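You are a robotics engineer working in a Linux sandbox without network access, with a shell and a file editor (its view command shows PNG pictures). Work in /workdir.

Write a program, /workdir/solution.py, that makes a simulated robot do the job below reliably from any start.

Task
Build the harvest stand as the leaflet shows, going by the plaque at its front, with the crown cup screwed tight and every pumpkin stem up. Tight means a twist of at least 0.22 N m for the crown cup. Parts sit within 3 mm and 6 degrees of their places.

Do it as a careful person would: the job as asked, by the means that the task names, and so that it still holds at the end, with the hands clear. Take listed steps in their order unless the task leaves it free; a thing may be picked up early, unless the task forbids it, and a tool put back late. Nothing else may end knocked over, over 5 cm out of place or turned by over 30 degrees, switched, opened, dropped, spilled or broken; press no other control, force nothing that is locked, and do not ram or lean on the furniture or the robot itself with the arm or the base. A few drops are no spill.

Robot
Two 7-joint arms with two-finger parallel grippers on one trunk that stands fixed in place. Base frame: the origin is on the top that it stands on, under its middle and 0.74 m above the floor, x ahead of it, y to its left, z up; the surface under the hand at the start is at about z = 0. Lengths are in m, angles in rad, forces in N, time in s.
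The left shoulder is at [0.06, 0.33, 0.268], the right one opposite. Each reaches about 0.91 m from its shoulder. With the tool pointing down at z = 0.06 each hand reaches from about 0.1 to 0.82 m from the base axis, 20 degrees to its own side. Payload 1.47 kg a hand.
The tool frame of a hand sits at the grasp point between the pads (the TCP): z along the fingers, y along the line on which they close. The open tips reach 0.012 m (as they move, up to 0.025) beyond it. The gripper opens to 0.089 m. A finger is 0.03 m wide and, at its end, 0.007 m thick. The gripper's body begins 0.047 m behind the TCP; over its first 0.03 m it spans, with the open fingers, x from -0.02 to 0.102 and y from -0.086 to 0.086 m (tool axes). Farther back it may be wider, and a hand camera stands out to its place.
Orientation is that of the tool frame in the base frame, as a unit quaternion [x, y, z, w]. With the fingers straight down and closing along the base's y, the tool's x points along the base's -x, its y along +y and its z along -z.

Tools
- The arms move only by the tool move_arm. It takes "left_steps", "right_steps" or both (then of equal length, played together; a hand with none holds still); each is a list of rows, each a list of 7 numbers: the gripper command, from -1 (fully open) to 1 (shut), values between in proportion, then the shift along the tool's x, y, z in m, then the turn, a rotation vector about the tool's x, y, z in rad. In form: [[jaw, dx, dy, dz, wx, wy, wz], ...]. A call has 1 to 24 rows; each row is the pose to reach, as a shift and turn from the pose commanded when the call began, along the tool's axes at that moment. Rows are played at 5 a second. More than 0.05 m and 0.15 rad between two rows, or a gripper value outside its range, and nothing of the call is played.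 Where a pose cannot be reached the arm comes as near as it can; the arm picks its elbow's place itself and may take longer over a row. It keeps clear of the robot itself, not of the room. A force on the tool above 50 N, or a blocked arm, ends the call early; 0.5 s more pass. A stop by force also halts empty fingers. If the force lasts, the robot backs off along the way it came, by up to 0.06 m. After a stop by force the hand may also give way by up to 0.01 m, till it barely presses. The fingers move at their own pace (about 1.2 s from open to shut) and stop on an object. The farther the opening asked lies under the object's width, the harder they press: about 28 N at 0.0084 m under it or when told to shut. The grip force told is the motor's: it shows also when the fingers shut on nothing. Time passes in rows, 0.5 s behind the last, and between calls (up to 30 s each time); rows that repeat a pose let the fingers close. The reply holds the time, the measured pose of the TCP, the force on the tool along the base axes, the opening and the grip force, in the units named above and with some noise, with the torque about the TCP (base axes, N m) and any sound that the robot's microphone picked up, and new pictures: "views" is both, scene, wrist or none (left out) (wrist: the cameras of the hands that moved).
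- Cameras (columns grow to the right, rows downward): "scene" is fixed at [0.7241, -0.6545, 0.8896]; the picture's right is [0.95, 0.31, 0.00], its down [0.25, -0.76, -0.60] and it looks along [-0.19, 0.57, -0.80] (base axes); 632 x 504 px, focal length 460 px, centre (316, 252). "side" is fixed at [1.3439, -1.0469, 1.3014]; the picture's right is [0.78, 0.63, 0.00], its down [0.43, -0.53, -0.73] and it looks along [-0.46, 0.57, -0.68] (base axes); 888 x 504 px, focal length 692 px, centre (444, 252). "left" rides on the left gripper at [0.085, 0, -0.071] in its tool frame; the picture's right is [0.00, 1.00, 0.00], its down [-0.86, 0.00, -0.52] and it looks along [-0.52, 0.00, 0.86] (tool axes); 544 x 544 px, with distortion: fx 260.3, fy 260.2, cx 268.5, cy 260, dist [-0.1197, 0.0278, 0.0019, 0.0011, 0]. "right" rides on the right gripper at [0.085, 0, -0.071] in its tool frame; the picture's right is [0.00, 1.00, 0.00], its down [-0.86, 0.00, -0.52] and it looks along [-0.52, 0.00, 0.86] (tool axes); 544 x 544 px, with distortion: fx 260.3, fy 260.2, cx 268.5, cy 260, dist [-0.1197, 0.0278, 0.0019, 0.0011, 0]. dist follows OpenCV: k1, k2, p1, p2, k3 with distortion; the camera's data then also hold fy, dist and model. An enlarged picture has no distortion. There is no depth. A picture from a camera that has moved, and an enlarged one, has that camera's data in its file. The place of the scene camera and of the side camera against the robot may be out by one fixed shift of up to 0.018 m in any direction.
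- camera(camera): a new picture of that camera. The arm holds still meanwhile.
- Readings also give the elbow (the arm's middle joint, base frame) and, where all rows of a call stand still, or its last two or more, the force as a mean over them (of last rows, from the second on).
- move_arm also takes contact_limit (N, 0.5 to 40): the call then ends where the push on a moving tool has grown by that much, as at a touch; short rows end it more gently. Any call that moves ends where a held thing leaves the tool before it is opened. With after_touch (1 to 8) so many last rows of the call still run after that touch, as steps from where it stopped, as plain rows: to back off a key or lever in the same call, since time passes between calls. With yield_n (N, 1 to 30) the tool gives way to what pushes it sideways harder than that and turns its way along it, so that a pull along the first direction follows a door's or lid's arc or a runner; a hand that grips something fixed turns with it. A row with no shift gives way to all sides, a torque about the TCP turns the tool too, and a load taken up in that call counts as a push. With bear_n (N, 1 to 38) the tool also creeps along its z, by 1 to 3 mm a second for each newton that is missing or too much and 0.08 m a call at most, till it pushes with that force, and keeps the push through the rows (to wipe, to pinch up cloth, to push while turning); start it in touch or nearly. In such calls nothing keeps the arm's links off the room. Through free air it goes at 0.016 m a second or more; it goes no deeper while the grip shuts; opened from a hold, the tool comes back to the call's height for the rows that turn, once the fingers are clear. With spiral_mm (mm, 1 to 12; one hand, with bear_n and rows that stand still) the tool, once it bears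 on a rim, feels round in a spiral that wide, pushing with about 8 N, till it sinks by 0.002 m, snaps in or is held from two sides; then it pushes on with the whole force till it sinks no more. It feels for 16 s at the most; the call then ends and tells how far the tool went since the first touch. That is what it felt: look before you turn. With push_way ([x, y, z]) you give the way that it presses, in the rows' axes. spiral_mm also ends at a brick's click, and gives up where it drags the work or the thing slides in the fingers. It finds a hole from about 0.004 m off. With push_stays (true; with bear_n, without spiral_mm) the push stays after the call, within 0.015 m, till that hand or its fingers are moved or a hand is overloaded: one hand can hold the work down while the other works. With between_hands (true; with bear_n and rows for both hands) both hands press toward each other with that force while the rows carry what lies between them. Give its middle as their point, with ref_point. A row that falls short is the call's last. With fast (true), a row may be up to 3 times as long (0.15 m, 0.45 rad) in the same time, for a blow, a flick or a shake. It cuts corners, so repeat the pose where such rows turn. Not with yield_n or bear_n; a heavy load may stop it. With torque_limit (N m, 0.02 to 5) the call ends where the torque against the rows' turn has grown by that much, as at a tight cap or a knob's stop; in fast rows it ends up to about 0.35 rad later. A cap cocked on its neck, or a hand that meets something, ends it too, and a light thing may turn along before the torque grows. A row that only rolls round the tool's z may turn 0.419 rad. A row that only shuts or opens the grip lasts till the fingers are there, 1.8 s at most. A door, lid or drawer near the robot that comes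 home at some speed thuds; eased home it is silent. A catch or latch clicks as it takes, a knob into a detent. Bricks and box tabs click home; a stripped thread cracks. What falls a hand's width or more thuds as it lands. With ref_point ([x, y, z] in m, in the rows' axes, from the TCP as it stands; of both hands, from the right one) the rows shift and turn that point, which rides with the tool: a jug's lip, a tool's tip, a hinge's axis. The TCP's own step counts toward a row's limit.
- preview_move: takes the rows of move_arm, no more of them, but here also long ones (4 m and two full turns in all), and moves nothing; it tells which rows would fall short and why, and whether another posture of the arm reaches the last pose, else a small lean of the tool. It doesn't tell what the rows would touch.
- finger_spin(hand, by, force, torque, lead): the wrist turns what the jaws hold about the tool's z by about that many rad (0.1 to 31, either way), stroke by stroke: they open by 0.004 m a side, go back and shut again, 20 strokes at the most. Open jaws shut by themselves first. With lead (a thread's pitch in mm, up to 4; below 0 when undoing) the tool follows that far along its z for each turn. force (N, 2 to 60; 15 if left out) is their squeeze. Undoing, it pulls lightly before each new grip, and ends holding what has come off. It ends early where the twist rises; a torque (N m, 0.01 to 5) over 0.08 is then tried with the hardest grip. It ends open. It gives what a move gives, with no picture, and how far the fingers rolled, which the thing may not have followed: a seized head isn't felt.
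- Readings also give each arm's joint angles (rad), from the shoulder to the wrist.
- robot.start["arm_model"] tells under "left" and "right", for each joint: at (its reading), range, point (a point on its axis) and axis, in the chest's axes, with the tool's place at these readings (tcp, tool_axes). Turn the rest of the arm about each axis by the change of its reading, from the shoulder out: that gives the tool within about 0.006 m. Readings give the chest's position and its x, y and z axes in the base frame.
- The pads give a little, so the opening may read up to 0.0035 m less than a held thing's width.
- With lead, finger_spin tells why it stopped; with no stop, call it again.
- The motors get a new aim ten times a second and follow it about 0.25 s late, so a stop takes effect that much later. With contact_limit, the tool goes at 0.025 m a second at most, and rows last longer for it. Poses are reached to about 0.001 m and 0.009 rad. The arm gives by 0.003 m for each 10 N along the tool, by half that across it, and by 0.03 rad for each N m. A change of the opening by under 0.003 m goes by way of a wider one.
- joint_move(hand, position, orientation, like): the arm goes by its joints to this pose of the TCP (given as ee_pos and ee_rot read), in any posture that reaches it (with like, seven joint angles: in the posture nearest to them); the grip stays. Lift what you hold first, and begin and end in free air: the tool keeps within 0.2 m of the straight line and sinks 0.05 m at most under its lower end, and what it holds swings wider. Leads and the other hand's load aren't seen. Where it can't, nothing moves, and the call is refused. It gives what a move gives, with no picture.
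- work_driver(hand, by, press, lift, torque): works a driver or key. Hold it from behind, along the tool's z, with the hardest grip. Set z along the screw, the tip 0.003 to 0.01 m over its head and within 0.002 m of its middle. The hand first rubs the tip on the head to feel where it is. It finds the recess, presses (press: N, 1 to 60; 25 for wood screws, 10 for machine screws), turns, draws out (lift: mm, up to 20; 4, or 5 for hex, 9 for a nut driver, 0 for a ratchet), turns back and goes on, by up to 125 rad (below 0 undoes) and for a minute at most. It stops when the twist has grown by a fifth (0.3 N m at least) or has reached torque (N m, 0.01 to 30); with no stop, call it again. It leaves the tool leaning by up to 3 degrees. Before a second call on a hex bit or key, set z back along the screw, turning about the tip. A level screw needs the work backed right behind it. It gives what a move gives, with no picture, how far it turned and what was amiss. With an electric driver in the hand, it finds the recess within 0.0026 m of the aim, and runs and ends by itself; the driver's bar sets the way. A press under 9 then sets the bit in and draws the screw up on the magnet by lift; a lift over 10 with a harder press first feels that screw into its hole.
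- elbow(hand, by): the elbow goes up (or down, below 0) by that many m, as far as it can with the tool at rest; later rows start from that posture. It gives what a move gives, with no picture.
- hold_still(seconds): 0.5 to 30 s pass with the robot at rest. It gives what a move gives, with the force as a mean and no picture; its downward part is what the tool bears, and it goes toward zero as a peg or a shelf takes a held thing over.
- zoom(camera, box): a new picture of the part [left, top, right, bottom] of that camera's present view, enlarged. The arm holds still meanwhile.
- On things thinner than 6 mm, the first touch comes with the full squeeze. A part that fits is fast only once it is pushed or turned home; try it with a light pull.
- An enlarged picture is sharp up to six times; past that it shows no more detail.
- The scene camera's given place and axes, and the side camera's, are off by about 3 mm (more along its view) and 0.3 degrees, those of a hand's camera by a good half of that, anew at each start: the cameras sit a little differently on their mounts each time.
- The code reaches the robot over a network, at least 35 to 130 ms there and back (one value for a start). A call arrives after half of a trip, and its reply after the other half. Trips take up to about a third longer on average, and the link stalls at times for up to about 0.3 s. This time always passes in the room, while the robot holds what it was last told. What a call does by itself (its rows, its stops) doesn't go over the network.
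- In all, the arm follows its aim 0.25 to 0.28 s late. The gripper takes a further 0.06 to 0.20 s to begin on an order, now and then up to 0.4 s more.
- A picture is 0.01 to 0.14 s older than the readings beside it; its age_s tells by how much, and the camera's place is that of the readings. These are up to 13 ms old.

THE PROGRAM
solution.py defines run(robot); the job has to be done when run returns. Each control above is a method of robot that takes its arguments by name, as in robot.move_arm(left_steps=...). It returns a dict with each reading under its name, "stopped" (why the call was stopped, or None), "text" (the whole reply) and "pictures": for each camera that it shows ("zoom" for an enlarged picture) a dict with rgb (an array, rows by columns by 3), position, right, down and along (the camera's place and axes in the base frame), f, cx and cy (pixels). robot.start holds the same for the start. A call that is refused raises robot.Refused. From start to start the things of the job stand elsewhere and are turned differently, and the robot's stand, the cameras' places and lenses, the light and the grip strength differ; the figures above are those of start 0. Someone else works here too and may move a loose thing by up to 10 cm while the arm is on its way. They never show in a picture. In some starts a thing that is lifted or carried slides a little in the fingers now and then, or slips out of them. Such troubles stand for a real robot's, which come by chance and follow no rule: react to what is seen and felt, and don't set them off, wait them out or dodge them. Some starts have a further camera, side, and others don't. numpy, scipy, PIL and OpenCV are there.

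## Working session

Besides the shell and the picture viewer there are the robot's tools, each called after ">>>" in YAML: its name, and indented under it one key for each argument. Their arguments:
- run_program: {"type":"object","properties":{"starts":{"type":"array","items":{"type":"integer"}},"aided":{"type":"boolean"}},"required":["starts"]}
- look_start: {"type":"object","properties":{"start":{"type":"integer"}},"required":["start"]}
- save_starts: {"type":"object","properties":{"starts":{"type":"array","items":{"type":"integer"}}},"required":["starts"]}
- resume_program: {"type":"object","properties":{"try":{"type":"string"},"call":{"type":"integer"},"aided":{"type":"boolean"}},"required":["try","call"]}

Start 0 reads:
time_s: 0.0
left_ee_pos: [0.4063, 0.2219, 0.2788]
left_ee_rot: [0.0, 1.0, 0.0, 0.001]
left_ft_force: [0.0, -0.2, 0.2]
left_ft_torque: [-0.02, 0.01, -0.02]
left_finger_gap: 0.0888
left_finger_force: 0.0
left_joint angles: [1.426, -0.684, -0.869, 2.248, -0.513, 1.401, -2.361]
left_elbow: [0.0776, 0.4965, 0.5156]
right_ee_pos: [0.3804, -0.0931, 0.3399]
right_ee_rot: [0.0, 1.0, 0.0, 0.0]
right_ft_force: [0.5, -0.1, 0.2]
right_ft_torque: [0.01, -0.03, 0.01]
right_finger_gap: 0.0889
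right_finger_force: 0.0
right_joint angles: [0.798, -0.274, -0.138, 2.002, -0.038, 1.412, -2.47]
right_elbow: [0.0444, -0.3556, 0.5639]
chest position: [0.0001, -0.0001, 0.268]
chest axes: [[1.0, 0.0, 0.0], [0.0, 1.0, 0.0], [0.0, 0.0, 1.0]]
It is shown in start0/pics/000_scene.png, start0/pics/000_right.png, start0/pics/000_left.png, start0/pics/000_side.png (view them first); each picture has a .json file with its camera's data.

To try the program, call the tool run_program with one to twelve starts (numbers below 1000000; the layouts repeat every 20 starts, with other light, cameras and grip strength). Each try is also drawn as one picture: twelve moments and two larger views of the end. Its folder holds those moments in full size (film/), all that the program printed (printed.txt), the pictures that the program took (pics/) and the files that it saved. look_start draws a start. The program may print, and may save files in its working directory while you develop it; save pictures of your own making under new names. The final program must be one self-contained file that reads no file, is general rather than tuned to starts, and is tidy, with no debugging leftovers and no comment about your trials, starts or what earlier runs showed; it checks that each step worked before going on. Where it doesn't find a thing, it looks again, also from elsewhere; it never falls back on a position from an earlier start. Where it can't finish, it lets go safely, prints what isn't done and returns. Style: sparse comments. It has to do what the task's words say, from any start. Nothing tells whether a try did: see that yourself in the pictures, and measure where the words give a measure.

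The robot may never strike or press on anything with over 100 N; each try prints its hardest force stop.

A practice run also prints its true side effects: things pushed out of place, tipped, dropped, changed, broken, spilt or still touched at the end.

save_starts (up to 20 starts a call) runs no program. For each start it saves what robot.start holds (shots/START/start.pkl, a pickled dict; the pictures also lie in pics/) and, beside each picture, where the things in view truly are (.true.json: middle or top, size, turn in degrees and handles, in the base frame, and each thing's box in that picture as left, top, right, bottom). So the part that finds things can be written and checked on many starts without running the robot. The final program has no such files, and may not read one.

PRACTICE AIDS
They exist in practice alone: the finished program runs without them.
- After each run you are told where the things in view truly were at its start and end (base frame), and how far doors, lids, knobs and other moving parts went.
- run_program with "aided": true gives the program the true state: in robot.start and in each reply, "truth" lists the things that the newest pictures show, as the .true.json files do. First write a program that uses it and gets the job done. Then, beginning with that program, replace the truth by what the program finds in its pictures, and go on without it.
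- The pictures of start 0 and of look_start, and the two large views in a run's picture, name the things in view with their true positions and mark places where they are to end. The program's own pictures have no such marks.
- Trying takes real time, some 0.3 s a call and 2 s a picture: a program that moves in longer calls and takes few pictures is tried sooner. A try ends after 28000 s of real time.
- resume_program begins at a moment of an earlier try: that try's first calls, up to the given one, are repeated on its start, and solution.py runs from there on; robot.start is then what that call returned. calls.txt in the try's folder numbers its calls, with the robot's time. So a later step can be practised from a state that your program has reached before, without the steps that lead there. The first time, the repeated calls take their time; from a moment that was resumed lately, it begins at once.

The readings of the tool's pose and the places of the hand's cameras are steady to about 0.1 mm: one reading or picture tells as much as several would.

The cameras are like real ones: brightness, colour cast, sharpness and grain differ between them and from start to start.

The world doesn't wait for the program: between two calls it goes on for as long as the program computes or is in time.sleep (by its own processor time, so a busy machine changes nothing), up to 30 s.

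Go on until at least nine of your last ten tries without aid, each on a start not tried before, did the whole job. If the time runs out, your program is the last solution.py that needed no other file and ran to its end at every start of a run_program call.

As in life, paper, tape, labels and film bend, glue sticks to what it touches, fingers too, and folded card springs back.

```bash
cd /workdir; ls -laR . | head -50; nproc; python3 -V
```

```text
.:
total 16
drwxr-xr-x  4 agent agent 4096 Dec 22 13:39 .
drwxr-xr-x 22 root  root  4096 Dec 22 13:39 ..
drwxr-xr-x  2 agent agent 4096 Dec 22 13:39 pics
drwxr-xr-x  3 agent agent 4096 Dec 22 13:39 start0

./pics:
total 8
drwxr-xr-x 2 agent agent 4096 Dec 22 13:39 .
drwxr-xr-x 4 agent agent 4096 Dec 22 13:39 ..

./start0:
total 12
drwxr-xr-x 3 agent agent 4096 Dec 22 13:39 .
drwxr-xr-x 4 agent agent 4096 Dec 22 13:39 ..
drwxr-xr-x 2 agent agent 4096 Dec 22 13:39 pics

./start0/pics:
total 1892
drwxr-xr-x 2 agent agent   4096 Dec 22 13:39 .
drwxr-xr-x 3 agent agent   4096 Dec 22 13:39 ..
-rw-r--r-- 1 agent agent    274 Jan  1  1970 000_left.json
-rw-r--r-- 1 agent agent 348018 Jan  1  1970 000_left.png
-rw-r--r-- 1 agent agent    275 Jan  1  1970 000_right.json
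-rw-r--r-- 1 agent agent 376546 Jan  1  1970 000_right.png
-rw-r--r-- 1 agent agent    195 Jan  1  1970 000_scene.json
-rw-r--r-- 1 agent agent 474421 Jan  1  1970 000_scene.png
-rw-r--r-- 1 agent agent    195 Jan  1  1970 000_side.json
-rw-r--r-- 1 agent agent 710620 Jan  1  1970 000_side.png
2
Python 3.13.15
```

View /workdir/start0/pics/000_scene.png

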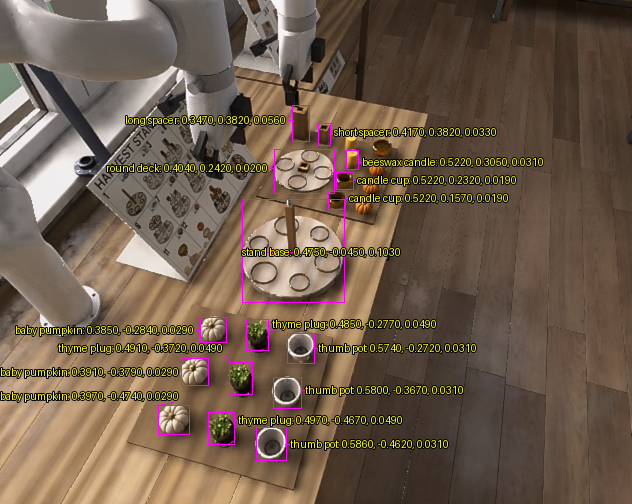

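View /workdir/start0/pics/000_right.png

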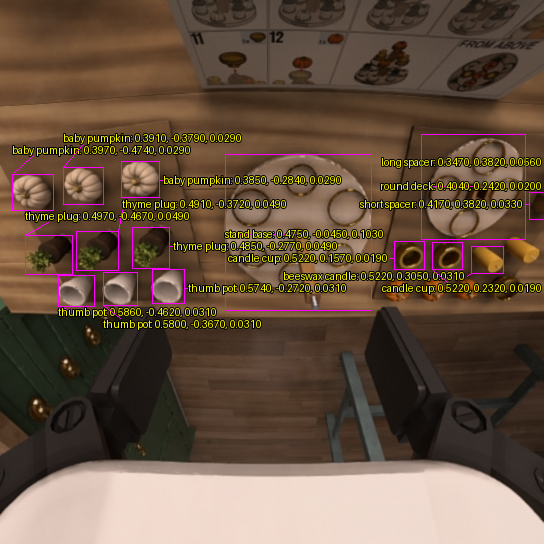

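View /workdir/start0/pics/000_left.png

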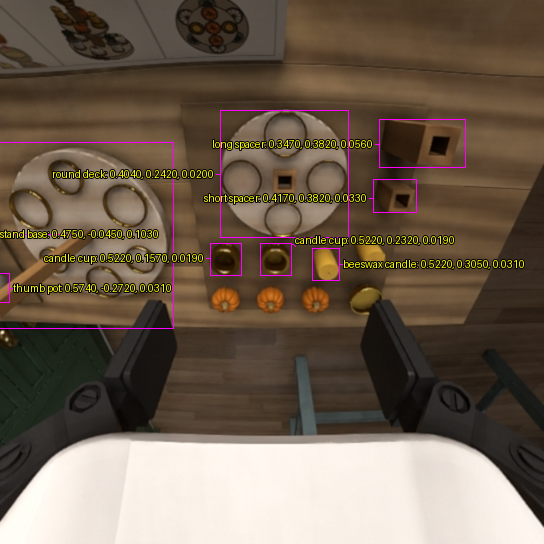

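View /workdir/start0/pics/000_side.png

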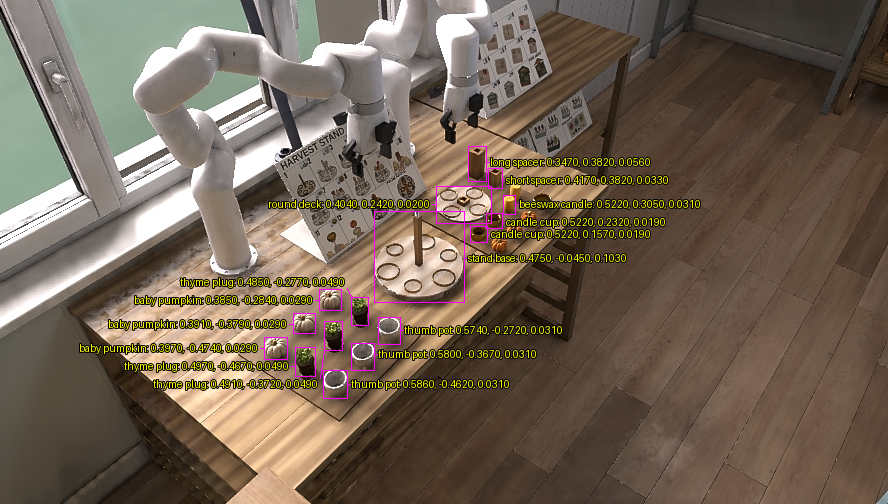

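>>> save_starts:
  starts: [0,1,2,3,4,5,6,7,8,9,10,11,12,13,14,15,16,17,18,19]

```text
shots/0: start.pkl, pics/000_scene.true.json, pics/000_right.true.json, pics/000_left.true.json, pics/000_side.true.json
shots/1: start.pkl, pics/000_scene.true.json, pics/000_right.true.json, pics/000_left.true.json, pics/000_side.true.json
shots/2: start.pkl, pics/000_scene.true.json, pics/000_right.true.json, pics/000_left.true.json, pics/000_side.true.json
shots/3: start.pkl, pics/000_scene.true.json, pics/000_right.true.json, pics/000_left.true.json, pics/000_side.true.json
shots/4: start.pkl, pics/000_scene.true.json, pics/000_right.true.json, pics/000_left.true.json, pics/000_side.true.json
shots/5: start.pkl, pics/000_scene.true.json, pics/000_right.true.json, pics/000_left.true.json, pics/000_side.true.json
shots/6: start.pkl, pics/000_scene.true.json, pics/000_right.true.json, pics/000_left.true.json, pics/000_side.true.json
shots/7: start.pkl, pics/000_scene.true.json, pics/000_right.true.json, pics/000_left.true.json, pics/000_side.true.json
shots/8: start.pkl, pics/000_scene.true.json, pics/000_right.true.json, pics/000_left.true.json, pics/000_side.true.json
shots/9: start.pkl, pics/000_scene.true.json, pics/000_right.true.json, pics/000_left.true.json, pics/000_side.true.json
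shots/10: start.pkl, pics/000_scene.true.json, pics/000_right.true.json, pics/000_left.true.json, pics/000_side.true.json
shots/11: start.pkl, pics/000_scene.true.json, pics/000_right.true.json, pics/000_left.true.json, pics/000_side.true.json
shots/12: start.pkl, pics/000_scene.true.json, pics/000_right.true.json, pics/000_left.true.json, pics/000_side.true.json
shots/13: start.pkl, pics/000_scene.true.json, pics/000_right.true.json, pics/000_left.true.json, pics/000_side.true.json
shots/14: start.pkl, pics/000_scene.true.json, pics/000_right.true.json, pics/000_left.true.json, pics/000_side.true.json
shots/15: start.pkl, pics/000_scene.true.json, pics/000_right.true.json, pics/000_left.true.json, pics/000_side.true.json
shots/16: start.pkl, pics/000_scene.true.json, pics/000_right.true.json, pics/000_left.true.json, pics/000_side.true.json
shots/17: start.pkl, pics/000_scene.true.json, pics/000_right.true.json, pics/000_left.true.json, pics/000_side.true.json
shots/18: start.pkl, pics/000_scene.true.json, pics/000_right.true.json, pics/000_left.true.json, pics/000_side.true.json
shots/19: start.pkl, pics/000_scene.true.json, pics/000_right.true.json, pics/000_left.true.json, pics/000_side.true.json
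```

```bash
cd /workdir; cat start0/pics/*.json; ls -R shots | head -30; pip list 2>/dev/null; free -g
```

```text
{"position": [0.3217, 0.2226, 0.3496], "right": [0.0002, 1.0, -0.0006], "down": [0.8554, 0.0002, 0.5179], "along": [0.5179, -0.0006, -0.8554], "f": 260.3, "cx": 268.5, "cy": 260.0, "fy": 260.2, "dist": [-0.1197, 0.0278, 0.0019, 0.0011, 0], "model": "radial", "age_s": 0.047}{"position": [0.2959, -0.0936, 0.411], "right": [0.0008, 1.0, -0.0009], "down": [0.8559, -0.0002, 0.5171], "along": [0.5171, -0.0012, -0.8559], "f": 260.3, "cx": 268.5, "cy": 260.0, "fy": 260.2, "dist": [-0.1197, 0.0278, 0.0019, 0.0011, 0], "model": "radial", "age_s": 0.046}{"position": [0.7241, -0.6545, 0.8896], "right": [0.95, 0.3122, 0.0], "down": [0.2495, -0.7593, -0.6011], "along": [-0.1876, 0.571, -0.7992], "f": 460.4, "cx": 316.0, "cy": 252.0, "age_s": 0.034}{"position": [1.3439, -1.0469, 1.3014], "right": [0.78, 0.6257, 0.0], "down": [0.4254, -0.5304, -0.7333], "along": [-0.4588, 0.572, -0.6799], "f": 692.4, "cx": 444.0, "cy": 252.0, "age_s": 0.048}shots:
0
1
10
11
12
13
14
15
16
17
18
19
2
3
4
5
6
7
8
9

shots/0:
pics
start.pkl

shots/0/pics:
000_left.json
000_left.png
000_left.true.json
               total        used        free      shared  buff/cache   available
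Mem:               3           0           3           0           0           3
Swap:              0           0           0
```

```bash
cd /workdir; cat shots/0/pics/000_scene.true.json; echo; python3 -c "
import pickle
s=pickle.load(open('shots/0/start.pkl','rb'))
for k,v in s.items():
    if k=='pictures':
        for c,p in v.items(): print(c,{a:(b if a!='rgb' else b.shape) for a,b in p.items()})
    else: print(k,repr(v))
"; python3 -c "
import cv2,scipy,numpy,PIL;print(cv2.__version__,scipy.__version__,numpy.__version__,PIL.__version__)
import pkgutil; print([m.name for m in pkgutil.iter_modules() if 'site-packages' in str(m.module_finder)])"; which gcc g++ cc
```

```text
{"time_s": 0.0, "things": [{"name": "stand base", "centre": [0.475, -0.045, 0.103], "size": [0.238, 0.238, 0.206], "yaw": 90.0, "tilt": 0, "foot_top_z": [0.0, 0.206], "box": [242, 199, 344, 302]}, {"name": "thumb pot", "centre": [0.586, -0.462, 0.031], "size": [0.052, 0.052, 0.046], "yaw": 94.0, "tilt": 0, "foot_top_z": [0.008, 0.054], "box": [256, 427, 286, 460]}, {"name": "thyme plug", "centre": [0.497, -0.467, 0.049], "size": [0.042, 0.043, 0.081], "yaw": 94.0, "tilt": 0, "foot_top_z": [0.008, 0.089], "box": [208, 412, 234, 444]}, {"name": "baby pumpkin", "centre": [0.397, -0.474, 0.029], "size": [0.05, 0.053, 0.043], "yaw": 94.0, "tilt": 0, "foot_top_z": [0.008, 0.051], "box": [158, 405, 189, 434]}, {"name": "thumb pot", "centre": [0.58, -0.367, 0.031], "size": [0.052, 0.052, 0.046], "yaw": 94.0, "tilt": 0, "foot_top_z": [0.008, 0.054], "box": [273, 377, 301, 408]}, {"name": "thyme plug", "centre": [0.491, -0.372, 0.049], "size": [0.042, 0.043, 0.081], "yaw": 94.0, "tilt": 0, "foot_top_z": [0.008, 0.089], "box": [229, 362, 252, 394]}, {"name": "baby pumpkin", "centre": [0.391, -0.379, 0.029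], "size": [0.05, 0.053, 0.043], "yaw": 134.0, "tilt": 0, "foot_top_z": [0.008, 0.051], "box": [181, 358, 208, 385]}, {"name": "thumb pot", "centre": [0.574, -0.272, 0.031], "size": [0.052, 0.052, 0.046], "yaw": 94.0, "tilt": 0, "foot_top_z": [0.008, 0.054], "box": [287, 333, 314, 363]}, {"name": "thyme plug", "centre": [0.485, -0.277, 0.049], "size": [0.042, 0.043, 0.081], "yaw": 94.0, "tilt": 0, "foot_top_z": [0.008, 0.089], "box": [246, 319, 268, 350]}, {"name": "baby pumpkin", "centre": [0.385, -0.284, 0.029], "size": [0.05, 0.053, 0.043], "yaw": 174.0, "tilt": 0, "foot_top_z": [0.008, 0.051], "box": [200, 317, 226, 342]}, {"name": "long spacer", "centre": [0.347, 0.382, 0.056], "size": [0.036, 0.036, 0.095], "yaw": 90.0, "tilt": 0, "foot_top_z": [0.008, 0.103], "box": [292, 105, 309, 141]}, {"name": "short spacer", "centre": [0.417, 0.382, 0.033], "size": [0.028, 0.028, 0.05], "yaw": 90.0, "tilt": 0, "foot_top_z": [0.008, 0.058], "box": [318, 123, 330, 145]}, {"name": "round deck", "centre": [0.404, 0.242, 0.02], "size": [0.164, 0.164, 0.024], "yaw": 90.0, "tilt": 0, "foot_top_z": [0.008, 0.032], "box": [274, 149, 334, 193]}, {"name": "candle cup", "centre": [0.522, 0.157, 0.019], "size": [0.045, 0.045, 0.022], "yaw": 90.0, "tilt": 0, "foot_top_z": [0.008, 0.03], "box": [328, 191, 345, 209]}, {"name": "beeswax candle", "centre": [0.522, 0.305, 0.031], "size": [0.03, 0.03, 0.046], "yaw": 90.0, "tilt": 0, "foot_top_z": [0.008, 0.054], "box": [346, 150, 358, 169]}, {"name": "candle cup", "centre": [0.522, 0.232, 0.019], "size": [0.045, 0.045, 0.022], "yaw": 90.0, "tilt": 0, "foot_top_z": [0.008, 0.03], "box": [336, 172, 353, 189]}]}
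stopped None
text 'time_s: 0.0\nleft_ee_pos: [0.4063, 0.2219, 0.2788]\nleft_ee_rot: [0.0, 1.0, 0.0, 0.001]\nleft_ft_force: [0.0, -0.2, 0.2]\nleft_ft_torque: [-0.02, 0.01, -0.02]\nleft_finger_gap: 0.0888\nleft_finger_force: 0.0\nleft_joint angles: [1.426, -0.684, -0.869, 2.248, -0.513, 1.401, -2.361]\nleft_elbow: [0.0776, 0.4965, 0.5156]\nright_ee_pos: [0.3804, -0.0931, 0.3399]\nright_ee_rot: [0.0, 1.0, 0.0, 0.0]\nright_ft_force: [0.5, -0.1, 0.2]\nright_ft_torque: [0.01, -0.03, 0.01]\nright_finger_gap: 0.0889\nright_finger_force: 0.0\nright_joint angles: [0.798, -0.274, -0.138, 2.002, -0.038, 1.412, -2.47]\nright_elbow: [0.0444, -0.3556, 0.5639]\nchest position: [0.0001, -0.0001, 0.268]\nchest axes: [[1.0, 0.0, 0.0], [0.0, 1.0, 0.0], [0.0, 0.0, 1.0]]'
time_s 0.0
left_ee_pos [0.4063, 0.2219, 0.2788]
left_ee_rot [0.0, 1.0, 0.0, 0.001]
left_ft_force [0.0, -0.2, 0.2]
left_ft_torque [-0.02, 0.01, -0.02]
left_finger_gap 0.0888
left_finger_force 0.0
left_joint angles [1.426, -0.684, -0.869, 2.248, -0.513, 1.401, -2.361]
left_elbow [0.0776, 0.4965, 0.5156]
right_ee_pos [0.3804, -0.0931, 0.3399]
right_ee_rot [0.0, 1.0, 0.0, 0.0]
right_ft_force [0.5, -0.1, 0.2]
right_ft_torque [0.01, -0.03, 0.01]
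right_finger_gap 0.0889
right_finger_force 0.0
right_joint angles [0.798, -0.274, -0.138, 2.002, -0.038, 1.412, -2.47]
right_elbow [0.0444, -0.3556, 0.5639]
chest position [0.0001, -0.0001, 0.268]
chest axes [[1.0, 0.0, 0.0], [0.0, 1.0, 0.0], [0.0, 0.0, 1.0]]
scene {'position': array([ 0.7241, -0.6545,  0.8896]), 'right': array([0.95  , 0.3122, 0.    ]), 'down': array([ 0.2495, -0.7593, -0.6011]), 'along': array([-0.1876,  0.571 , -0.7992]), 'f': 460.4, 'cx': 316.0, 'cy': 252.0, 'age_s': 0.034, 'rgb': (504, 632, 3)}
right {'position': array([ 0.2959, -0.0936,  0.411 ]), 'right': array([ 8.e-04,  1.e+00, -9.e-04]), 'down': array([ 8.559e-01, -2.000e-04,  5.171e-01]), 'along': array([ 0.5171, -0.0012, -0.8559]), 'f': 260.3, 'cx': 268.5, 'cy': 260.0, 'fy': 260.2, 'dist': array([-0.1197,  0.0278,  0.0019,  0.0011,  0.    ]), 'model': 'radial', 'age_s': 0.046, 'rgb': (544, 544, 3)}
left {'position': array([0.3217, 0.2226, 0.3496]), 'right': array([ 2.e-04,  1.e+00, -6.e-04]), 'down': array([8.554e-01, 2.000e-04, 5.179e-01]), 'along': array([ 5.179e-01, -6.000e-04, -8.554e-01]), 'f': 260.3, 'cx': 268.5, 'cy': 260.0, 'fy': 260.2, 'dist': array([-0.1197,  0.0278,  0.0019,  0.0011,  0.    ]), 'model': 'radial', 'age_s': 0.047, 'rgb': (544, 544, 3)}
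side {'position': array([ 1.3439, -1.0469,  1.3014]), 'right': array([0.78  , 0.6257, 0.    ]), 'down': array([ 0.4254, -0.5304, -0.7333]), 'along': array([-0.4588,  0.572 , -0.6799]), 'f': 692.4, 'cx': 444.0, 'cy': 252.0, 'age_s': 0.048, 'rgb': (504, 888, 3)}
arm_model {'left': {'at': [1.42663, -0.68452, -0.86935, 2.24868, -0.51295, 1.4015, -2.36213], 'range': [[-3.05433, 3.05433], [-2.02458, 2.05949], [-3.05433, 3.05433], [-0.05236, 3.15905], [-3.05433, 3.05433], [-1.65806, 3.10669], [-3.05433, 3.05433]], 'point': [[0.06, 0.33, 0.0], [0.06, 0.33, 0.0], [0.0334, 0.5133, 0.227], [0.0768, 0.4931, 0.2485], [0.352, 0.2751, 0.2575], [0.352, 0.2751, 0.2575], [0.4061, 0.2217, 0.1605]], 'axis': [[0.0, 0.0, -1.0], [0.9896, 0.1437, 0.0], [0.0909, -0.6257, -0.7747], [0.5535, 0.6784, -0.483], [-0.7018, 0.6923, 0.1681], [0.7024, 0.7118, 0.0009], [-0.0009, -0.0004, 1.0]], 'slides': [False, False, False, False, False, False, False], 'tcp': [0.4063, 0.2218, 0.0107], 'tool_axes': [[-1.0, -0.0007, -0.0009], [-0.0007, 1.0, 0.0004], [0.0009, 0.0004, -1.0]]}, 'right': {'at': [0.79744, -0.27489, -0.13736, 2.00154, -0.0377, 1.41232, -2.46999], 'range': [[-3.05433, 3.05433], [-2.02458, 2.05949], [-3.05433, 3.05433], [-0.05236, 3.15905], [-3.05433, 3.05433], [-1.65806, 3.10669], [-3.05433, 3.05433]], 'point': [[0.06, -0.33, 0.0], [0.06, -0.33, 0.0], [0.0044, -0.3869, 0.282], [0.0446, -0.3561, 0.2962], [0.3208, -0.1404, 0.3187], [0.3208, -0.1404, 0.3187], [0.3803, -0.0932, 0.2217]], 'axis': [[0.0, 0.0, 1.0], [-0.7156, 0.6985, 0.0], [-0.1896, -0.1942, 0.9625], [-0.6169, 0.7862, 0.0371], [0.7733, 0.6142, -0.1575], [-0.622, 0.783, -0.0001], [0.0002, 0.0, -1.0]], 'slides': [False, False, False, False, False, False, False], 'tcp': [0.3803, -0.0932, 0.0719], 'tool_axes': [[-1.0, 0.0003, -0.0002], [0.0003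, 1.0, 0.0], [0.0002, 0.0, -1.0]]}}
4.12.0 1.16.1 2.3.5 12.3.0
['OpenGL', 'PIL', 'absl', 'etils', 'fsspec', 'glfw', 'importlib_resources', 'mujoco', 'numpy', 'scipy', 'typing_extensions', 'zipp']which: no gcc in (/usr/local/sbin:/usr/local/bin:/usr/sbin:/usr/bin:/sbin:/bin)
which: no g++ in (/usr/local/sbin:/usr/local/bin:/usr/sbin:/usr/bin:/sbin:/bin)
which: no cc in (/usr/local/sbin:/usr/local/bin:/usr/sbin:/usr/bin:/sbin:/bin)
```

```bash
cd /workdir; mkdir -p dev; cat > dev/m.py <<'E'
import pickle,numpy as np,cv2,json
for cam in ['scene','left','right']:
    ims=[]
    for i in range(20):
        s=pickle.load(open(f'shots/{i}/start.pkl','rb'))
        im=s['pictures'][cam]['rgb'][:,:,::-1].copy()
        cv2.putText(im,str(i),(10,30),0,1,(0,255,0),2)
        ims.append(im)
        if cam=='scene': print(i,list(s['pictures']),s['left_ee_pos'],s['right_ee_pos'],s['chest position'],s['pictures']['scene']['position'],s['pictures']['left']['f'],s['pictures']['left']['dist'],im.shape)
    H=max(a.shape[0] for a in ims);W=max(a.shape[1] for a in ims)
    ims=[cv2.copyMakeBorder(a,0,H-a.shape[0],0,W-a.shape[1],0) for a in ims]
    for k in range(2):
        sub=ims[k*10:k*10+10]+[ims[0]*0]*2
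        cv2.imwrite(f'dev/m_{cam}{k}.jpg',np.vstack([np.hstack(sub[r*4:r*4+4]) for r in range(3)]))
E
python3 dev/m.py
```

```text
0 ['scene', 'right', 'left', 'side'] [0.4063, 0.2219, 0.2788] [0.3804, -0.0931, 0.3399] [0.0001, -0.0001, 0.268] [ 0.7241 -0.6545  0.8896] 260.3 [-0.1197  0.0278  0.0019  0.0011  0.    ] (504, 632, 3)
1 ['scene', 'right', 'left', 'side'] [0.4345, 0.2567, 0.2508] [0.3718, -0.1224, 0.3254] [-0.0001, -0.0002, 0.268] [ 1.0886 -0.389   0.805 ] 260.3 [-0.1197  0.0278  0.0019  0.0011  0.    ] (504, 632, 3)
2 ['scene', 'right', 'left', 'side'] [0.4225, 0.1891, 0.2856] [0.3725, -0.1212, 0.3369] [-0.0002, 0.0001, 0.268] [ 0.8546 -0.7209  0.7733] 260.3 [-0.1197  0.0278  0.0019  0.0011  0.    ] (504, 632, 3)
3 ['scene', 'right', 'left', 'side'] [0.3505, 0.1748, 0.3496] [0.3599, -0.154, 0.3566] [-0.0, 0.0, 0.2681] [ 1.0987 -0.6895  1.1573] 260.3 [-0.1197  0.0278  0.0019  0.0011  0.    ] (504, 632, 3)
4 ['scene', 'right', 'left', 'side'] [0.3952, 0.2411, 0.3184] [0.4351, -0.1577, 0.2636] [0.0001, 0.0, 0.268] [1.1679 0.8531 0.8528] 260.3 [-0.1197  0.0278  0.0019  0.0011  0.    ] (504, 632, 3)
5 ['scene', 'right', 'left', 'side'] [0.4569, 0.2853, 0.3254] [0.3756, -0.1104, 0.2939] [0.0, -0.0001, 0.2681] [0.9424 0.4026 0.8968] 260.3 [-0.1197  0.0278  0.0019  0.0011  0.    ] (504, 632, 3)
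6 ['scene', 'right', 'left', 'side'] [0.4224, 0.1895, 0.3093] [0.38, -0.0953, 0.3335] [0.0, -0.0001, 0.268] [ 0.8742 -0.5611  0.9153] 260.3 [-0.1197  0.0278  0.0019  0.0011  0.    ] (504, 632, 3)
7 ['scene', 'right', 'left', 'side'] [0.416, 0.2031, 0.2519] [0.3803, -0.0932, 0.3566] [0.0001, 0.0002, 0.2682] [ 0.9696 -0.6355  0.7679] 260.3 [-0.1197  0.0278  0.0019  0.0011  0.    ] (504, 632, 3)
8 ['scene', 'right', 'left', 'side'] [0.4297, 0.172, 0.3025] [0.4237, -0.1859, 0.2641] [0.0, -0.0001, 0.2678] [1.0363 0.9631 0.8508] 260.3 [-0.1197  0.0278  0.0019  0.0011  0.    ] (504, 632, 3)
9 ['scene', 'right', 'left', 'side'] [0.4541, 0.2345, 0.3119] [0.3783, -0.1012, 0.3046] [0.0, 0.0001, 0.268] [ 0.9449 -0.6201  0.7947] 260.3 [-0.1197  0.0278  0.0019  0.0011  0.    ] (504, 632, 3)
10 ['scene', 'right', 'left', 'side'] [0.3554, 0.1642, 0.3323] [0.3644, -0.1435, 0.3329] [0.0002, -0.0, 0.268] [ 0.7364 -0.5418  0.9394] 260.3 [-0.1197  0.0278  0.0019  0.0011  0.    ] (504, 632, 3)
11 ['scene', 'right', 'left', 'side'] [0.4037, 0.2263, 0.2847] [0.5495, -0.3303, 0.2851] [-0.0001, -0.0, 0.2681] [0.8784 0.5784 0.792 ] 260.3 [-0.1197  0.0278  0.0019  0.0011  0.    ] (504, 632, 3)
12 ['scene', 'right', 'left', 'side'] [0.3473, 0.1806, 0.3568] [0.3599, -0.1542, 0.3256] [-0.0001, 0.0001, 0.2679] [0.9489 0.3365 0.9336] 260.3 [-0.1197  0.0278  0.0019  0.0011  0.    ] (504, 632, 3)
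13 ['scene', 'right', 'left', 'side'] [0.3534, 0.1689, 0.3485] [0.3778, -0.1033, 0.3266] [0.0001, -0.0001, 0.2679] [ 0.7342 -0.7874  0.7413] 260.3 [-0.1197  0.0278  0.0019  0.0011  0.    ] (504, 632, 3)
14 ['scene', 'right', 'left', 'side'] [0.4232, 0.1876, 0.2943] [0.3761, -0.1092, 0.2939] [-0.0001, 0.0002, 0.268] [ 1.0694 -0.8857  0.9859] 260.3 [-0.1197  0.0278  0.0019  0.0011  0.    ] (504, 632, 3)
15 ['scene', 'right', 'left', 'side'] [0.45, 0.2317, 0.2702] [0.4343, -0.1601, 0.2747] [0.0, 0.0001, 0.2681] [1.3218 0.7017 0.8885] 260.3 [-0.1197  0.0278  0.0019  0.0011  0.    ] (504, 632, 3)
16 ['scene', 'right', 'left', 'side'] [0.4259, 0.1804, 0.2947] [0.4495, -0.1108, 0.2643] [0.0, 0.0, 0.2679] [0.8783 0.5742 0.8014] 260.3 [-0.1197  0.0278  0.0019  0.0011  0.    ] (504, 632, 3)
17 ['scene', 'right', 'left', 'side'] [0.4246, 0.1841, 0.2877] [0.3747, -0.5782, 0.3675] [-0.0, -0.0001, 0.2682] [ 1.1721 -0.0934  0.8101] 260.3 [-0.1197  0.0278  0.0019  0.0011  0.    ] (504, 632, 3)
18 ['scene', 'right', 'left', 'side'] [0.4233, 0.1865, 0.2729] [0.4291, -0.1734, 0.3024] [0.0001, 0.0001, 0.2679] [1.0546 0.8549 0.9406] 260.3 [-0.1197  0.0278  0.0019  0.0011  0.    ] (504, 632, 3)
19 ['scene', 'right', 'left', 'side'] [0.4484, 0.2784, 0.2789] [0.3784, -0.1011, 0.3329] [0.0001, 0.0001, 0.2681] [ 0.8966 -0.7002  0.7332] 260.3 [-0.1197  0.0278  0.0019  0.0011  0.    ] (504, 632, 3)
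```

View /workdir/dev/m_scene0.jpg

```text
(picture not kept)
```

View /workdir/dev/m_scene1.jpg

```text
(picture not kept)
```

```bash
cd /workdir; cat > dev/t.py <<'E'
import json,glob,collections
allsz=collections.defaultdict(set)
for i in range(20):
    d={}
    for f in glob.glob(f'shots/{i}/pics/*.true.json'):
        for t in json.load(open(f))['things']:
            d[(t['name'],tuple(t['centre']))]=t
            allsz[t['name']].add((tuple(t['size']),tuple(t['foot_top_z'])))
    s=''
    for k in sorted(d):
        if k[0] in('stand base','round deck','long spacer','crown cup') : s+=f" {k[0][:6]}{k[1][:2]}@{d[k]['yaw']:.0f}"
    print(i,len(d),s)
    if i in (1,17,11):
        print('    ',' '.join(f"{k[0]}{k[1][:2]}@{d[k]['yaw']:.0f}" for k in sorted(d)))
for k,v in allsz.items(): print(k,v)
E
python3 dev/t.py
cat > solution.py <<'E'
import cv2
def run(robot):
    for i,b in enumerate([[60,60,290,290],[65,70,185,190],[160,60,280,180],[100,150,220,270],[170,110,290,230],[220,170,370,320]]):
        r=robot.zoom(camera='scene',box=b)
        print(r['text'], r['pictures']['zoom']['rgb'].shape)
    print(robot.start.get('truth'))
    print([a for a in dir(robot) if not a.startswith('_')])
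E
```

```text
0 16  long s(0.347, 0.382)@90 round (0.404, 0.242)@90 stand (0.475, -0.045)@90
1 16  long s(0.06, 0.152)@135 round (0.199, 0.093)@135 stand (0.458, -0.035)@136
     baby pumpkin(0.559, -0.265)@-146 baby pumpkin(0.625, -0.333)@174 baby pumpkin(0.691, -0.402)@134 beeswax candle(0.238, 0.221)@135 candle cup(0.29, 0.17)@135 candle cup(0.343, 0.117)@135 long spacer(0.06, 0.152)@135 round deck(0.199, 0.093)@135 short spacer(0.11, 0.202)@135 stand base(0.458, -0.035)@136 thumb pot(0.696, -0.133)@134 thumb pot(0.761, -0.202)@134 thumb pot(0.827, -0.27)@134 thyme plug(0.631, -0.195)@134 thyme plug(0.697, -0.264)@134 thyme plug(0.763, -0.332)@134
2 16  long s(0.346, 0.364)@90 round (0.403, 0.224)@90 stand (0.487, -0.04)@90
3 16  long s(0.354, 0.368)@90 round (0.411, 0.227)@90 stand (0.507, -0.046)@89
4 16  long s(0.368, 0.377)@86 round (0.414, 0.233)@86 stand (0.482, -0.047)@91
5 16  long s(0.351, 0.363)@93 round (0.414, 0.225)@93 stand (0.49, -0.045)@89
6 16  long s(0.346, 0.379)@91 round (0.406, 0.24)@91 stand (0.503, -0.048)@88
7 16  long s(0.35, 0.365)@90 round (0.407, 0.225)@90 stand (0.453, -0.044)@95
8 16  long s(0.347, 0.383)@91 round (0.405, 0.244)@91 stand (0.457, -0.042)@91
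9 16  long s(0.35, 0.365)@90 round (0.407, 0.225)@90 stand (0.479, -0.046)@92
10 16  long s(0.35, 0.365)@90 round (0.407, 0.225)@90 stand (0.45, -0.046)@92
11 16  long s(0.35, 0.365)@90 round (0.407, 0.225)@90 stand (0.506, -0.048)@89
     baby pumpkin(0.397, -0.461)@90 baby pumpkin(0.398, -0.366)@130 baby pumpkin(0.398, -0.27)@170 beeswax candle(0.525, 0.288)@90 candle cup(0.525, 0.14)@90 candle cup(0.525, 0.215)@90 long spacer(0.35, 0.365)@90 round deck(0.407, 0.225)@90 short spacer(0.42, 0.365)@90 stand base(0.506, -0.048)@89 thumb pot(0.587, -0.462)@90 thumb pot(0.588, -0.367)@90 thumb pot(0.588, -0.272)@90 thyme plug(0.498, -0.461)@90 thyme plug(0.498, -0.366)@90 thyme plug(0.499, -0.271)@90
12 16  long s(0.347, 0.364)@93 round (0.412, 0.228)@93 stand (0.492, -0.045)@91
13 16  long s(0.35, 0.365)@90 round (0.407, 0.225)@90 stand (0.521, -0.038)@90
14 16  long s(0.347, 0.362)@92 round (0.409, 0.225)@92 stand (0.514, -0.054)@91
15 16  long s(0.355, 0.371)@90 round (0.412, 0.231)@90 stand (0.475, -0.045)@90
16 16  long s(0.354, 0.375)@88 round (0.407, 0.233)@88 stand (0.482, -0.039)@92
17 16  long s(0.06, 0.152)@135 round (0.199, 0.093)@135 stand (0.437, -0.045)@136
     baby pumpkin(0.528, -0.252)@-141 baby pumpkin(0.6, -0.314)@179 baby pumpkin(0.672, -0.376)@139 beeswax candle(0.238, 0.221)@135 candle cup(0.29, 0.17)@135 candle cup(0.343, 0.117)@135 long spacer(0.06, 0.152)@135 round deck(0.199, 0.093)@135 short spacer(0.11, 0.202)@135 stand base(0.437, -0.045)@136 thumb pot(0.652, -0.108)@139 thumb pot(0.724, -0.171)@139 thumb pot(0.796, -0.233)@139 thyme plug(0.593, -0.176)@139 thyme plug(0.665, -0.238)@139 thyme plug(0.737, -0.3)@139
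18 16  long s(0.35, 0.365)@90 round (0.407, 0.225)@90 stand (0.486, -0.042)@91
19 16  long s(0.348, 0.369)@89 round (0.402, 0.227)@89 stand (0.477, -0.05)@92
stand base {((0.238, 0.238, 0.206), (0.0, 0.206))}
thumb pot {((0.052, 0.052, 0.046), (0.008, 0.054))}
thyme plug {((0.042, 0.043, 0.081), (0.008, 0.089))}
baby pumpkin {((0.05, 0.053, 0.043), (0.008, 0.051))}
long spacer {((0.036, 0.036, 0.095), (0.008, 0.103))}
short spacer {((0.028, 0.028, 0.05), (0.008, 0.058))}
round deck {((0.164, 0.164, 0.024), (0.008, 0.032))}
candle cup {((0.045, 0.045, 0.022), (0.008, 0.03))}
beeswax candle {((0.03, 0.03, 0.046), (0.008, 0.054))}
```

>>> run_program:
  starts: [19]
  aided: true

```text
start 19: the program ran to its end; ended at 0 s after 6 calls; force stops 0; side effects: none; picture: runs/002_start19/film.png
truly, at the start (base frame, m): stand base middle [0.477, -0.05, 0.103], turned 92.0 degrees; thumb pot middle [0.585, -0.441, 0.031], turned 89.0 degrees; thyme plug middle [0.496, -0.439, 0.049], turned 89.0 degrees; baby pumpkin middle [0.395, -0.439, 0.029], turned 89.0 degrees; thumb pot middle [0.586, -0.346, 0.031], turned 89.0 degrees; thyme plug middle [0.497, -0.344, 0.049], turned 89.0 degrees; baby pumpkin middle [0.396, -0.344, 0.029], turned 129.0 degrees; thumb pot middle [0.587, -0.251, 0.031], turned 89.0 degrees; thyme plug middle [0.497, -0.249, 0.049], turned 89.0 degrees; baby pumpkin middle [0.397, -0.249, 0.029], turned 169.0 degrees; long spacer middle [0.348, 0.369, 0.056], turned 89.0 degrees; short spacer middle [0.418, 0.367, 0.033], turned 89.0 degrees; round deck middle [0.402, 0.227, 0.02], turned 89.0 degrees; candle cup middle [0.518, 0.139, 0.019], turned 89.0 degrees; beeswax candle middle [0.521, 0.287, 0.031], turned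 89.0 degrees; candle cup middle [0.519, 0.214, 0.019], turned 89.0 degrees
truly, at the end (base frame, m): stand base middle [0.477, -0.05, 0.103], turned 92.0 degrees; thumb pot middle [0.585, -0.441, 0.031], turned 89.0 degrees; thyme plug middle [0.496, -0.439, 0.049], turned 89.0 degrees; baby pumpkin middle [0.395, -0.439, 0.029], turned 89.0 degrees; thumb pot middle [0.586, -0.346, 0.031], turned 89.0 degrees; thyme plug middle [0.497, -0.344, 0.049], turned 89.0 degrees; baby pumpkin middle [0.396, -0.344, 0.029], turned 129.0 degrees; thumb pot middle [0.587, -0.251, 0.031], turned 89.0 degrees; thyme plug middle [0.497, -0.249, 0.049], turned 89.0 degrees; baby pumpkin middle [0.397, -0.249, 0.029], turned 169.0 degrees; long spacer middle [0.348, 0.369, 0.056], turned 89.0 degrees; short spacer middle [0.418, 0.367, 0.033], turned 89.0 degrees; round deck middle [0.402, 0.227, 0.02], turned 89.0 degrees; candle cup middle [0.518, 0.139, 0.019], turned 89.0 degrees; beeswax candle middle [0.521, 0.287, 0.031], turned 89.0 degrees; candle cup middle [0.519, 0.214, 0.019], turned 89.0 degrees
n (504, 632, 3)
4.20 times; it has an f, cx and cy of its own (504, 632, 3)
4.20 times; it has an f, cx and cy of its own (504, 632, 3)
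3.36 times; it has an f, cx and cy of its own (504, 632, 3)
[{'name': 'stand base', 'centre': [0.477, -0.05, 0.103], 'size': [0.238, 0.238, 0.206], 'yaw': 92.0, 'tilt': 0, 'foot_top_z': [0.0, 0.206]}, {'name': 'thumb pot', 'centre': [0.585, -0.441, 0.031], 'size': [0.052, 0.052, 0.046], 'yaw': 89.0, 'tilt': 0, 'foot_top_z': [0.008, 0.054]}, {'name': 'thyme plug', 'centre': [0.496, -0.439, 0.049], 'size': [0.042, 0.043, 0.081], 'yaw': 89.0, 'tilt': 0, 'foot_top_z': [0.008, 0.089]}, {'name': 'baby pumpkin', 'centre': [0.395, -0.439, 0.029], 'size': [0.05, 0.053, 0.043], 'yaw': 89.0, 'tilt': 0, 'foot_top_z': [0.008, 0.051]}, {'name': 'thumb pot', 'centre': [0.586, -0.346, 0.031], 'size': [0.052, 0.052, 0.046], 'yaw': 89.0, 'tilt': 0, 'foot_top_z': [0.008, 0.054]}, {'name': 'thyme plug', 'centre': [0.497, -0.344, 0.049], 'size': [0.042, 0.043, 0.081], 'yaw': 89.0, 'tilt': 0, 'foot_top_z': [0.008, 0.089]}, {'name': 'baby pumpkin', 'centre': [0.396, -0.344, 0.029], 'size': [0.05, 0.053, 0.043], 'yaw': 129.0, 'tilt': 0, 'foot_top_z': [0.008, 0.051]}, {'name': 'thumb pot', 'centre': [0.587, -0.251, 0.031], 'size': [0.052, 0.052, 0.046], 'yaw': 89.0, 'tilt': 0, 'foot_top_z': [0.008, 0.054]}, {'name': 'thyme plug', 'centre': [0.497, -0.249, 0.049], 'size': [0.042, 0.043, 0.081], 'yaw': 89.0, 'tilt': 0, 'foot_top_z': [0.008, 0.089]}, {'name': 'baby pumpkin', 'centre': [0.397, -0.249, 0.029], 'size': [0.05, 0.053, 0.043], 'yaw': 169.0, 'tilt': 0, 'foot_top_z': [0.008, 0.051]}, {'name': 'long spacer', 'centre': [0.348, 0.369, 0.056], 'size': [0.036, 0.036, 0.095], 'yaw': 89.0, 'tilt': 0, 'foot_top_z': [0.008, 0.103]}, {'name': 'short spacer', 'centre': [0.418, 0.367, 0.033], 'size': [0.028, 0.028, 0.05], 'yaw': 89.0, 'tilt': 0, 'foot_top_z': [0.008, 0.058]}, {'name': 'round deck', 'centre':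 [0.402, 0.227, 0.02], 'size': [0.164, 0.164, 0.024], 'yaw': 89.0, 'tilt': 0, 'foot_top_z': [0.008, 0.032]}, {'name': 'candle cup', 'centre': [0.518, 0.139, 0.019], 'size': [0.045, 0.045, 0.022], 'yaw': 89.0, 'tilt': 0, 'foot_top_z': [0.008, 0.03]}, {'name': 'beeswax candle', 'centre': [0.521, 0.287, 0.031], 'size': [0.03, 0.03, 0.046], 'yaw': 89.0, 'tilt': 0, 'foot_top_z': [0.008, 0.054]}, {'name': 'candle cup', 'centre': [0.519, 0.214, 0.019], 'size': [0.045, 0.045, 0.022], 'yaw': 89.0, 'tilt': 0, 'foot_top_z': [0.008, 0.03]}]
['Refused', 'start']
```

```bash
cd /workdir; ls -R runs | head -40; cat runs/002_start19/calls.txt; python3 -c "
import cv2,glob,numpy as np
f=sorted(glob.glob('runs/002_start19/pics/*zoom*.png'));print(f)
im=[cv2.imread(x) for x in f]
im=[cv2.copyMakeBorder(a,0,632-a.shape[0],0,632-a.shape[1],0)[:510] for a in im]
cv2.imwrite('dev/z.png',np.vstack([np.hstack(im[:3]),np.hstack(im[3:6])]))"
```

```text
runs:
002_start19

runs/002_start19:
calls.txt
film
film.png
pics
printed.txt
solution.py

runs/002_start19/film:
00_0s.png
01_0s.png
02_0s.png
03_0s.png
04_0s.png
05_0s.png
06_0s.png
07_0s.png
08_0s.png
09_0s.png
10_0s.png
11_0s.png

runs/002_start19/pics:
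000_left.json
000_left.png
000_right.json
000_right.png
000_scene.json
000_scene.png
000_side.json
000_side.png
001_zoom.json
001_zoom.png
002_zoom.json
002_zoom.png
003_zoom.json
003_zoom.png
1 0.1 s zoom
2 0.1 s zoom
3 0.2 s zoom
4 0.2 s zoom
5 0.3 s zoom
6 0.3 s zoom
['runs/002_start19/pics/001_zoom.png', 'runs/002_start19/pics/002_zoom.png', 'runs/002_start19/pics/003_zoom.png', 'runs/002_start19/pics/004_zoom.png', 'runs/002_start19/pics/005_zoom.png', 'runs/002_start19/pics/006_zoom.png']
```

View /workdir/dev/z.png

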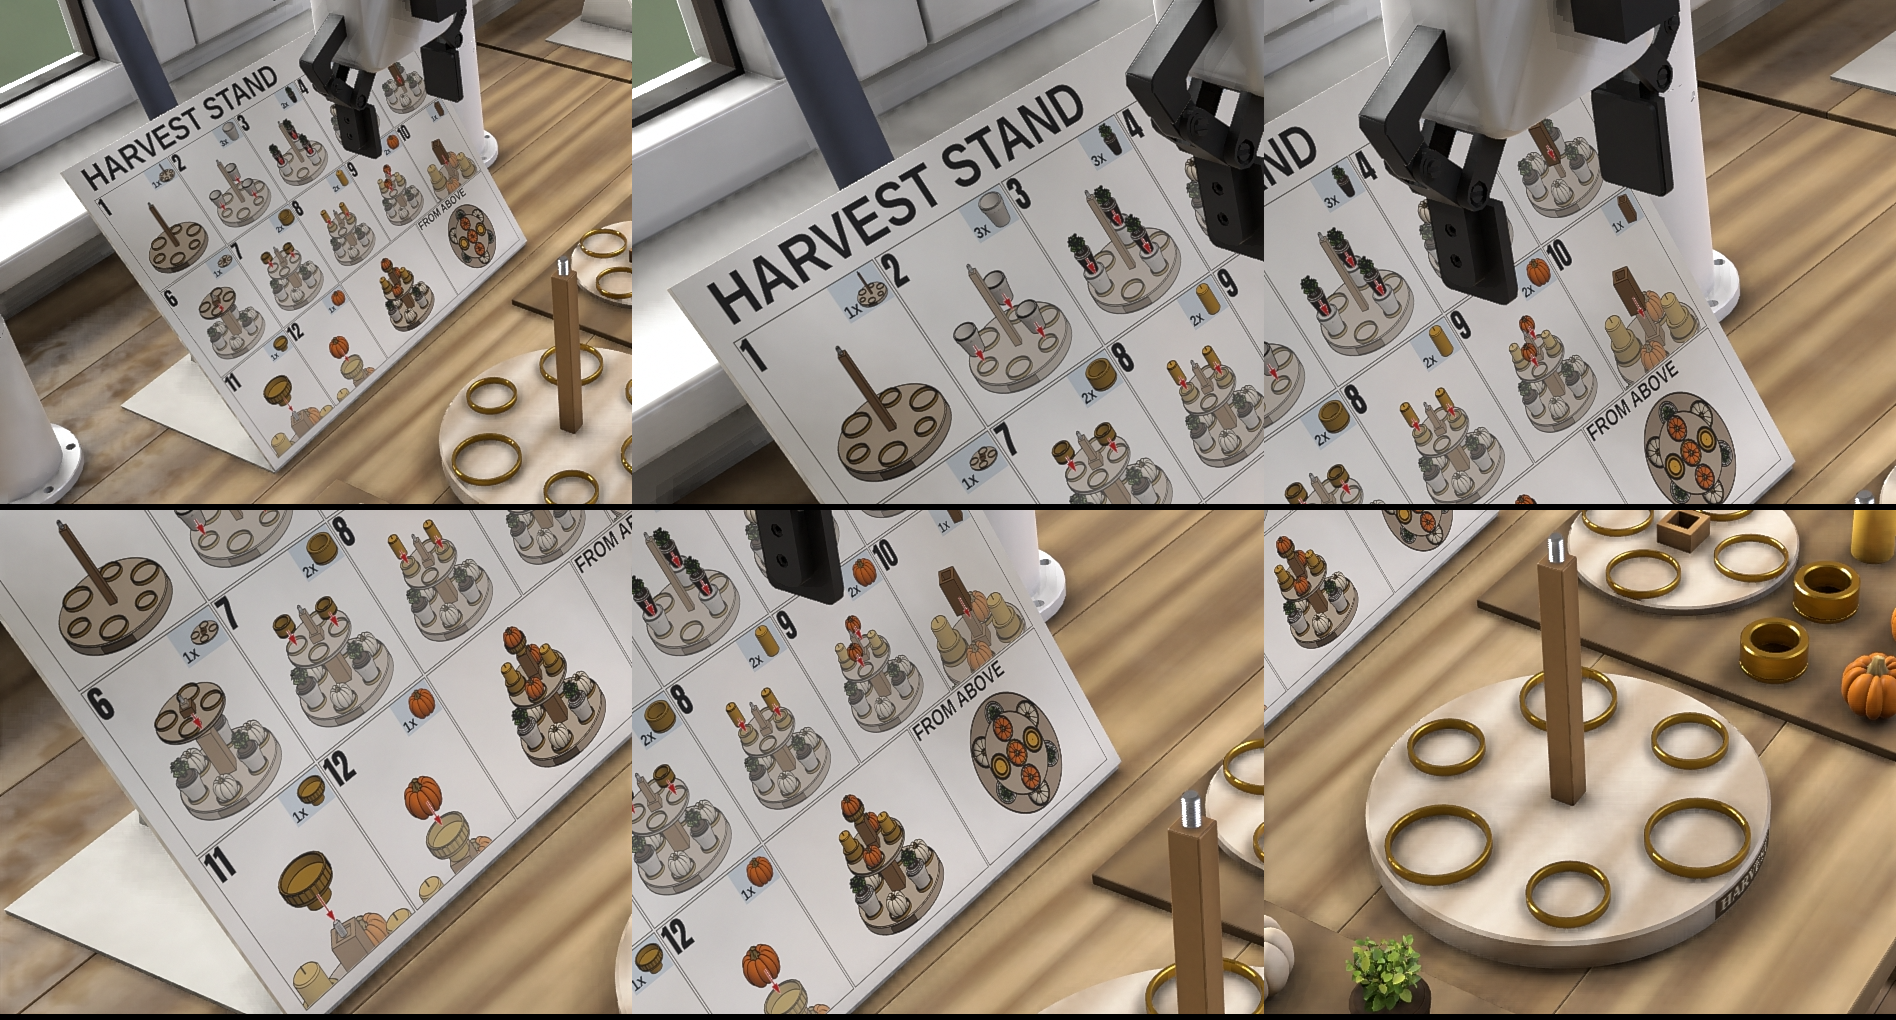

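```bash
cd /workdir; cat > dev/lib0.py <<'E'
import cv2, numpy as np, pickle
from scipy.spatial.transform import Rotation as Rot
SH={'left':np.array([.06,.33]),'right':np.array([.06,-.33])}
def down(psi,tilt=0):
    c,s=np.cos(psi),np.sin(psi)
    return np.array([[c,s,0],[s,-c,0],[0,0,-1.]])@Rot.from_rotvec([0,tilt,0]).as_matrix()
def proj(c,P):
    d=np.atleast_2d(P)-c['position']
    z=d@c['along'];x=d@c['right']/z;y=d@c['down']/z
    if c.get('dist') is not None:
        k1,k2,p1,p2,k3=c['dist'];r=x*x+y*y;g=1+k1*r+k2*r*r
        x,y=x*g+2*p1*x*y+p2*(r+2*x*x),y*g+p1*(r+2*y*y)+2*p2*x*y
    return np.stack([c['cx']+c['f']*x,c['cy']+c.get('fy',c['f'])*y],1)
class B:
    def __init__(s,robot):
        s.r=robot;s.s=dict(robot.start);s.jaw={'left':-1,'right':-1};s.log=[]
    def call(s,name,**k):
        r=getattr(s.r,name)(**k);s.s.update({a:b for a,b in r.items() if a!='pictures'})
        if r.get('stopped'):print('STOP',r['stopped'])
        return r
    def pose(s,h): return np.array(s.s[h+'_ee_pos']),Rot.from_quat(s.s[h+'_ee_rot']).as_matrix()
    def go(s,h,p,R=None,jaw=None,step=.04,**k):
        if jaw is not None:s.jaw[h]=jaw
        p0,R0=s.pose(h)
        d=R0.T@(np.array(p)-p0);w=Rot.from_matrix(R0.T@R).as_rotvec() if R is not None else np.zeros(3)
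        n=int(max(np.linalg.norm(d)/step,np.linalg.norm(w)/.14))+1
        return s.call('move_arm',**{h+'_steps':[[s.jaw[h],*map(float,d*i/n),*map(float,w*i/n)] for i in range(1,n+1)]},**k)
    def jm(s,h,p,R,like=None):
        k={} if like is None else {'like':list(map(float,like))}
        return s.call('joint_move',hand=h,position=list(map(float,p)),orientation=list(map(float,Rot.from_matrix(R).as_quat())),**k)
    def cam(s,h):
        p,R=s.pose(h)
        return dict(position=p+R@[.085,0,-.071],right=R@[0,1,0],down=R@[-.8557,0,-.5175],along=R@[-.5175,0,.8557],f=260.3,cx=268.5,cy=260,dist=[-0.1197, 0.0278, 0.0019, 0.0011, 0])
    def zoom(s,h,P,rad,tag=''):
        c=s.cam(h) if h in SH else s.r.start['pictures'][h]
        u=proj(c,np.array(P,float))[0];a=c['f']*rad/np.linalg.norm(np.array(P)-c['position'])
        return s.box(h,[u[0]-a,u[1]-a,u[0]+a,u[1]+a],tag)
    def box(s,h,b,tag=''):
        r=s.call('zoom',camera=h,box=[float(x) for x in b])
        z=r['pictures']['zoom'];s.keep(h,z,tag);return z
    def pic(s,h,tag=''):
        z=s.call('camera',camera=h)['pictures'][h];s.keep(h,z,tag);return z
    def keep(s,h,z,tag):
        z['tag']=tag;z['hand']=h
        if h in SH:z['tcp'],z['R']=s.pose(h)
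        s.log.append(z)
    def save(s): pickle.dump(s.log,open('log.pkl','wb'))
E
cat dev/lib0.py - > solution.py <<'E'
def run(robot):
    b=B(robot)
    r=b.jm('left',[.45,.4,.33],down(0.2));print(r['text'])
    r=b.jm('right',[.42,-.02,.3],down(0,-.3));print(r['text'])
    b.pic('right')
    z=b.box('right',[0,0,544,544]);print({k:v for k,v in z.items() if k!='rgb'},b.s['text'])
    for y in (60,160,260):
        for x in (90,180,270,360):
            z=b.box('right',[x,y,x+110,y+110])
    print({k:v for k,v in z.items() if k!='rgb'},b.s['text'])
    b.save()
E
```

```text
(no output)
```

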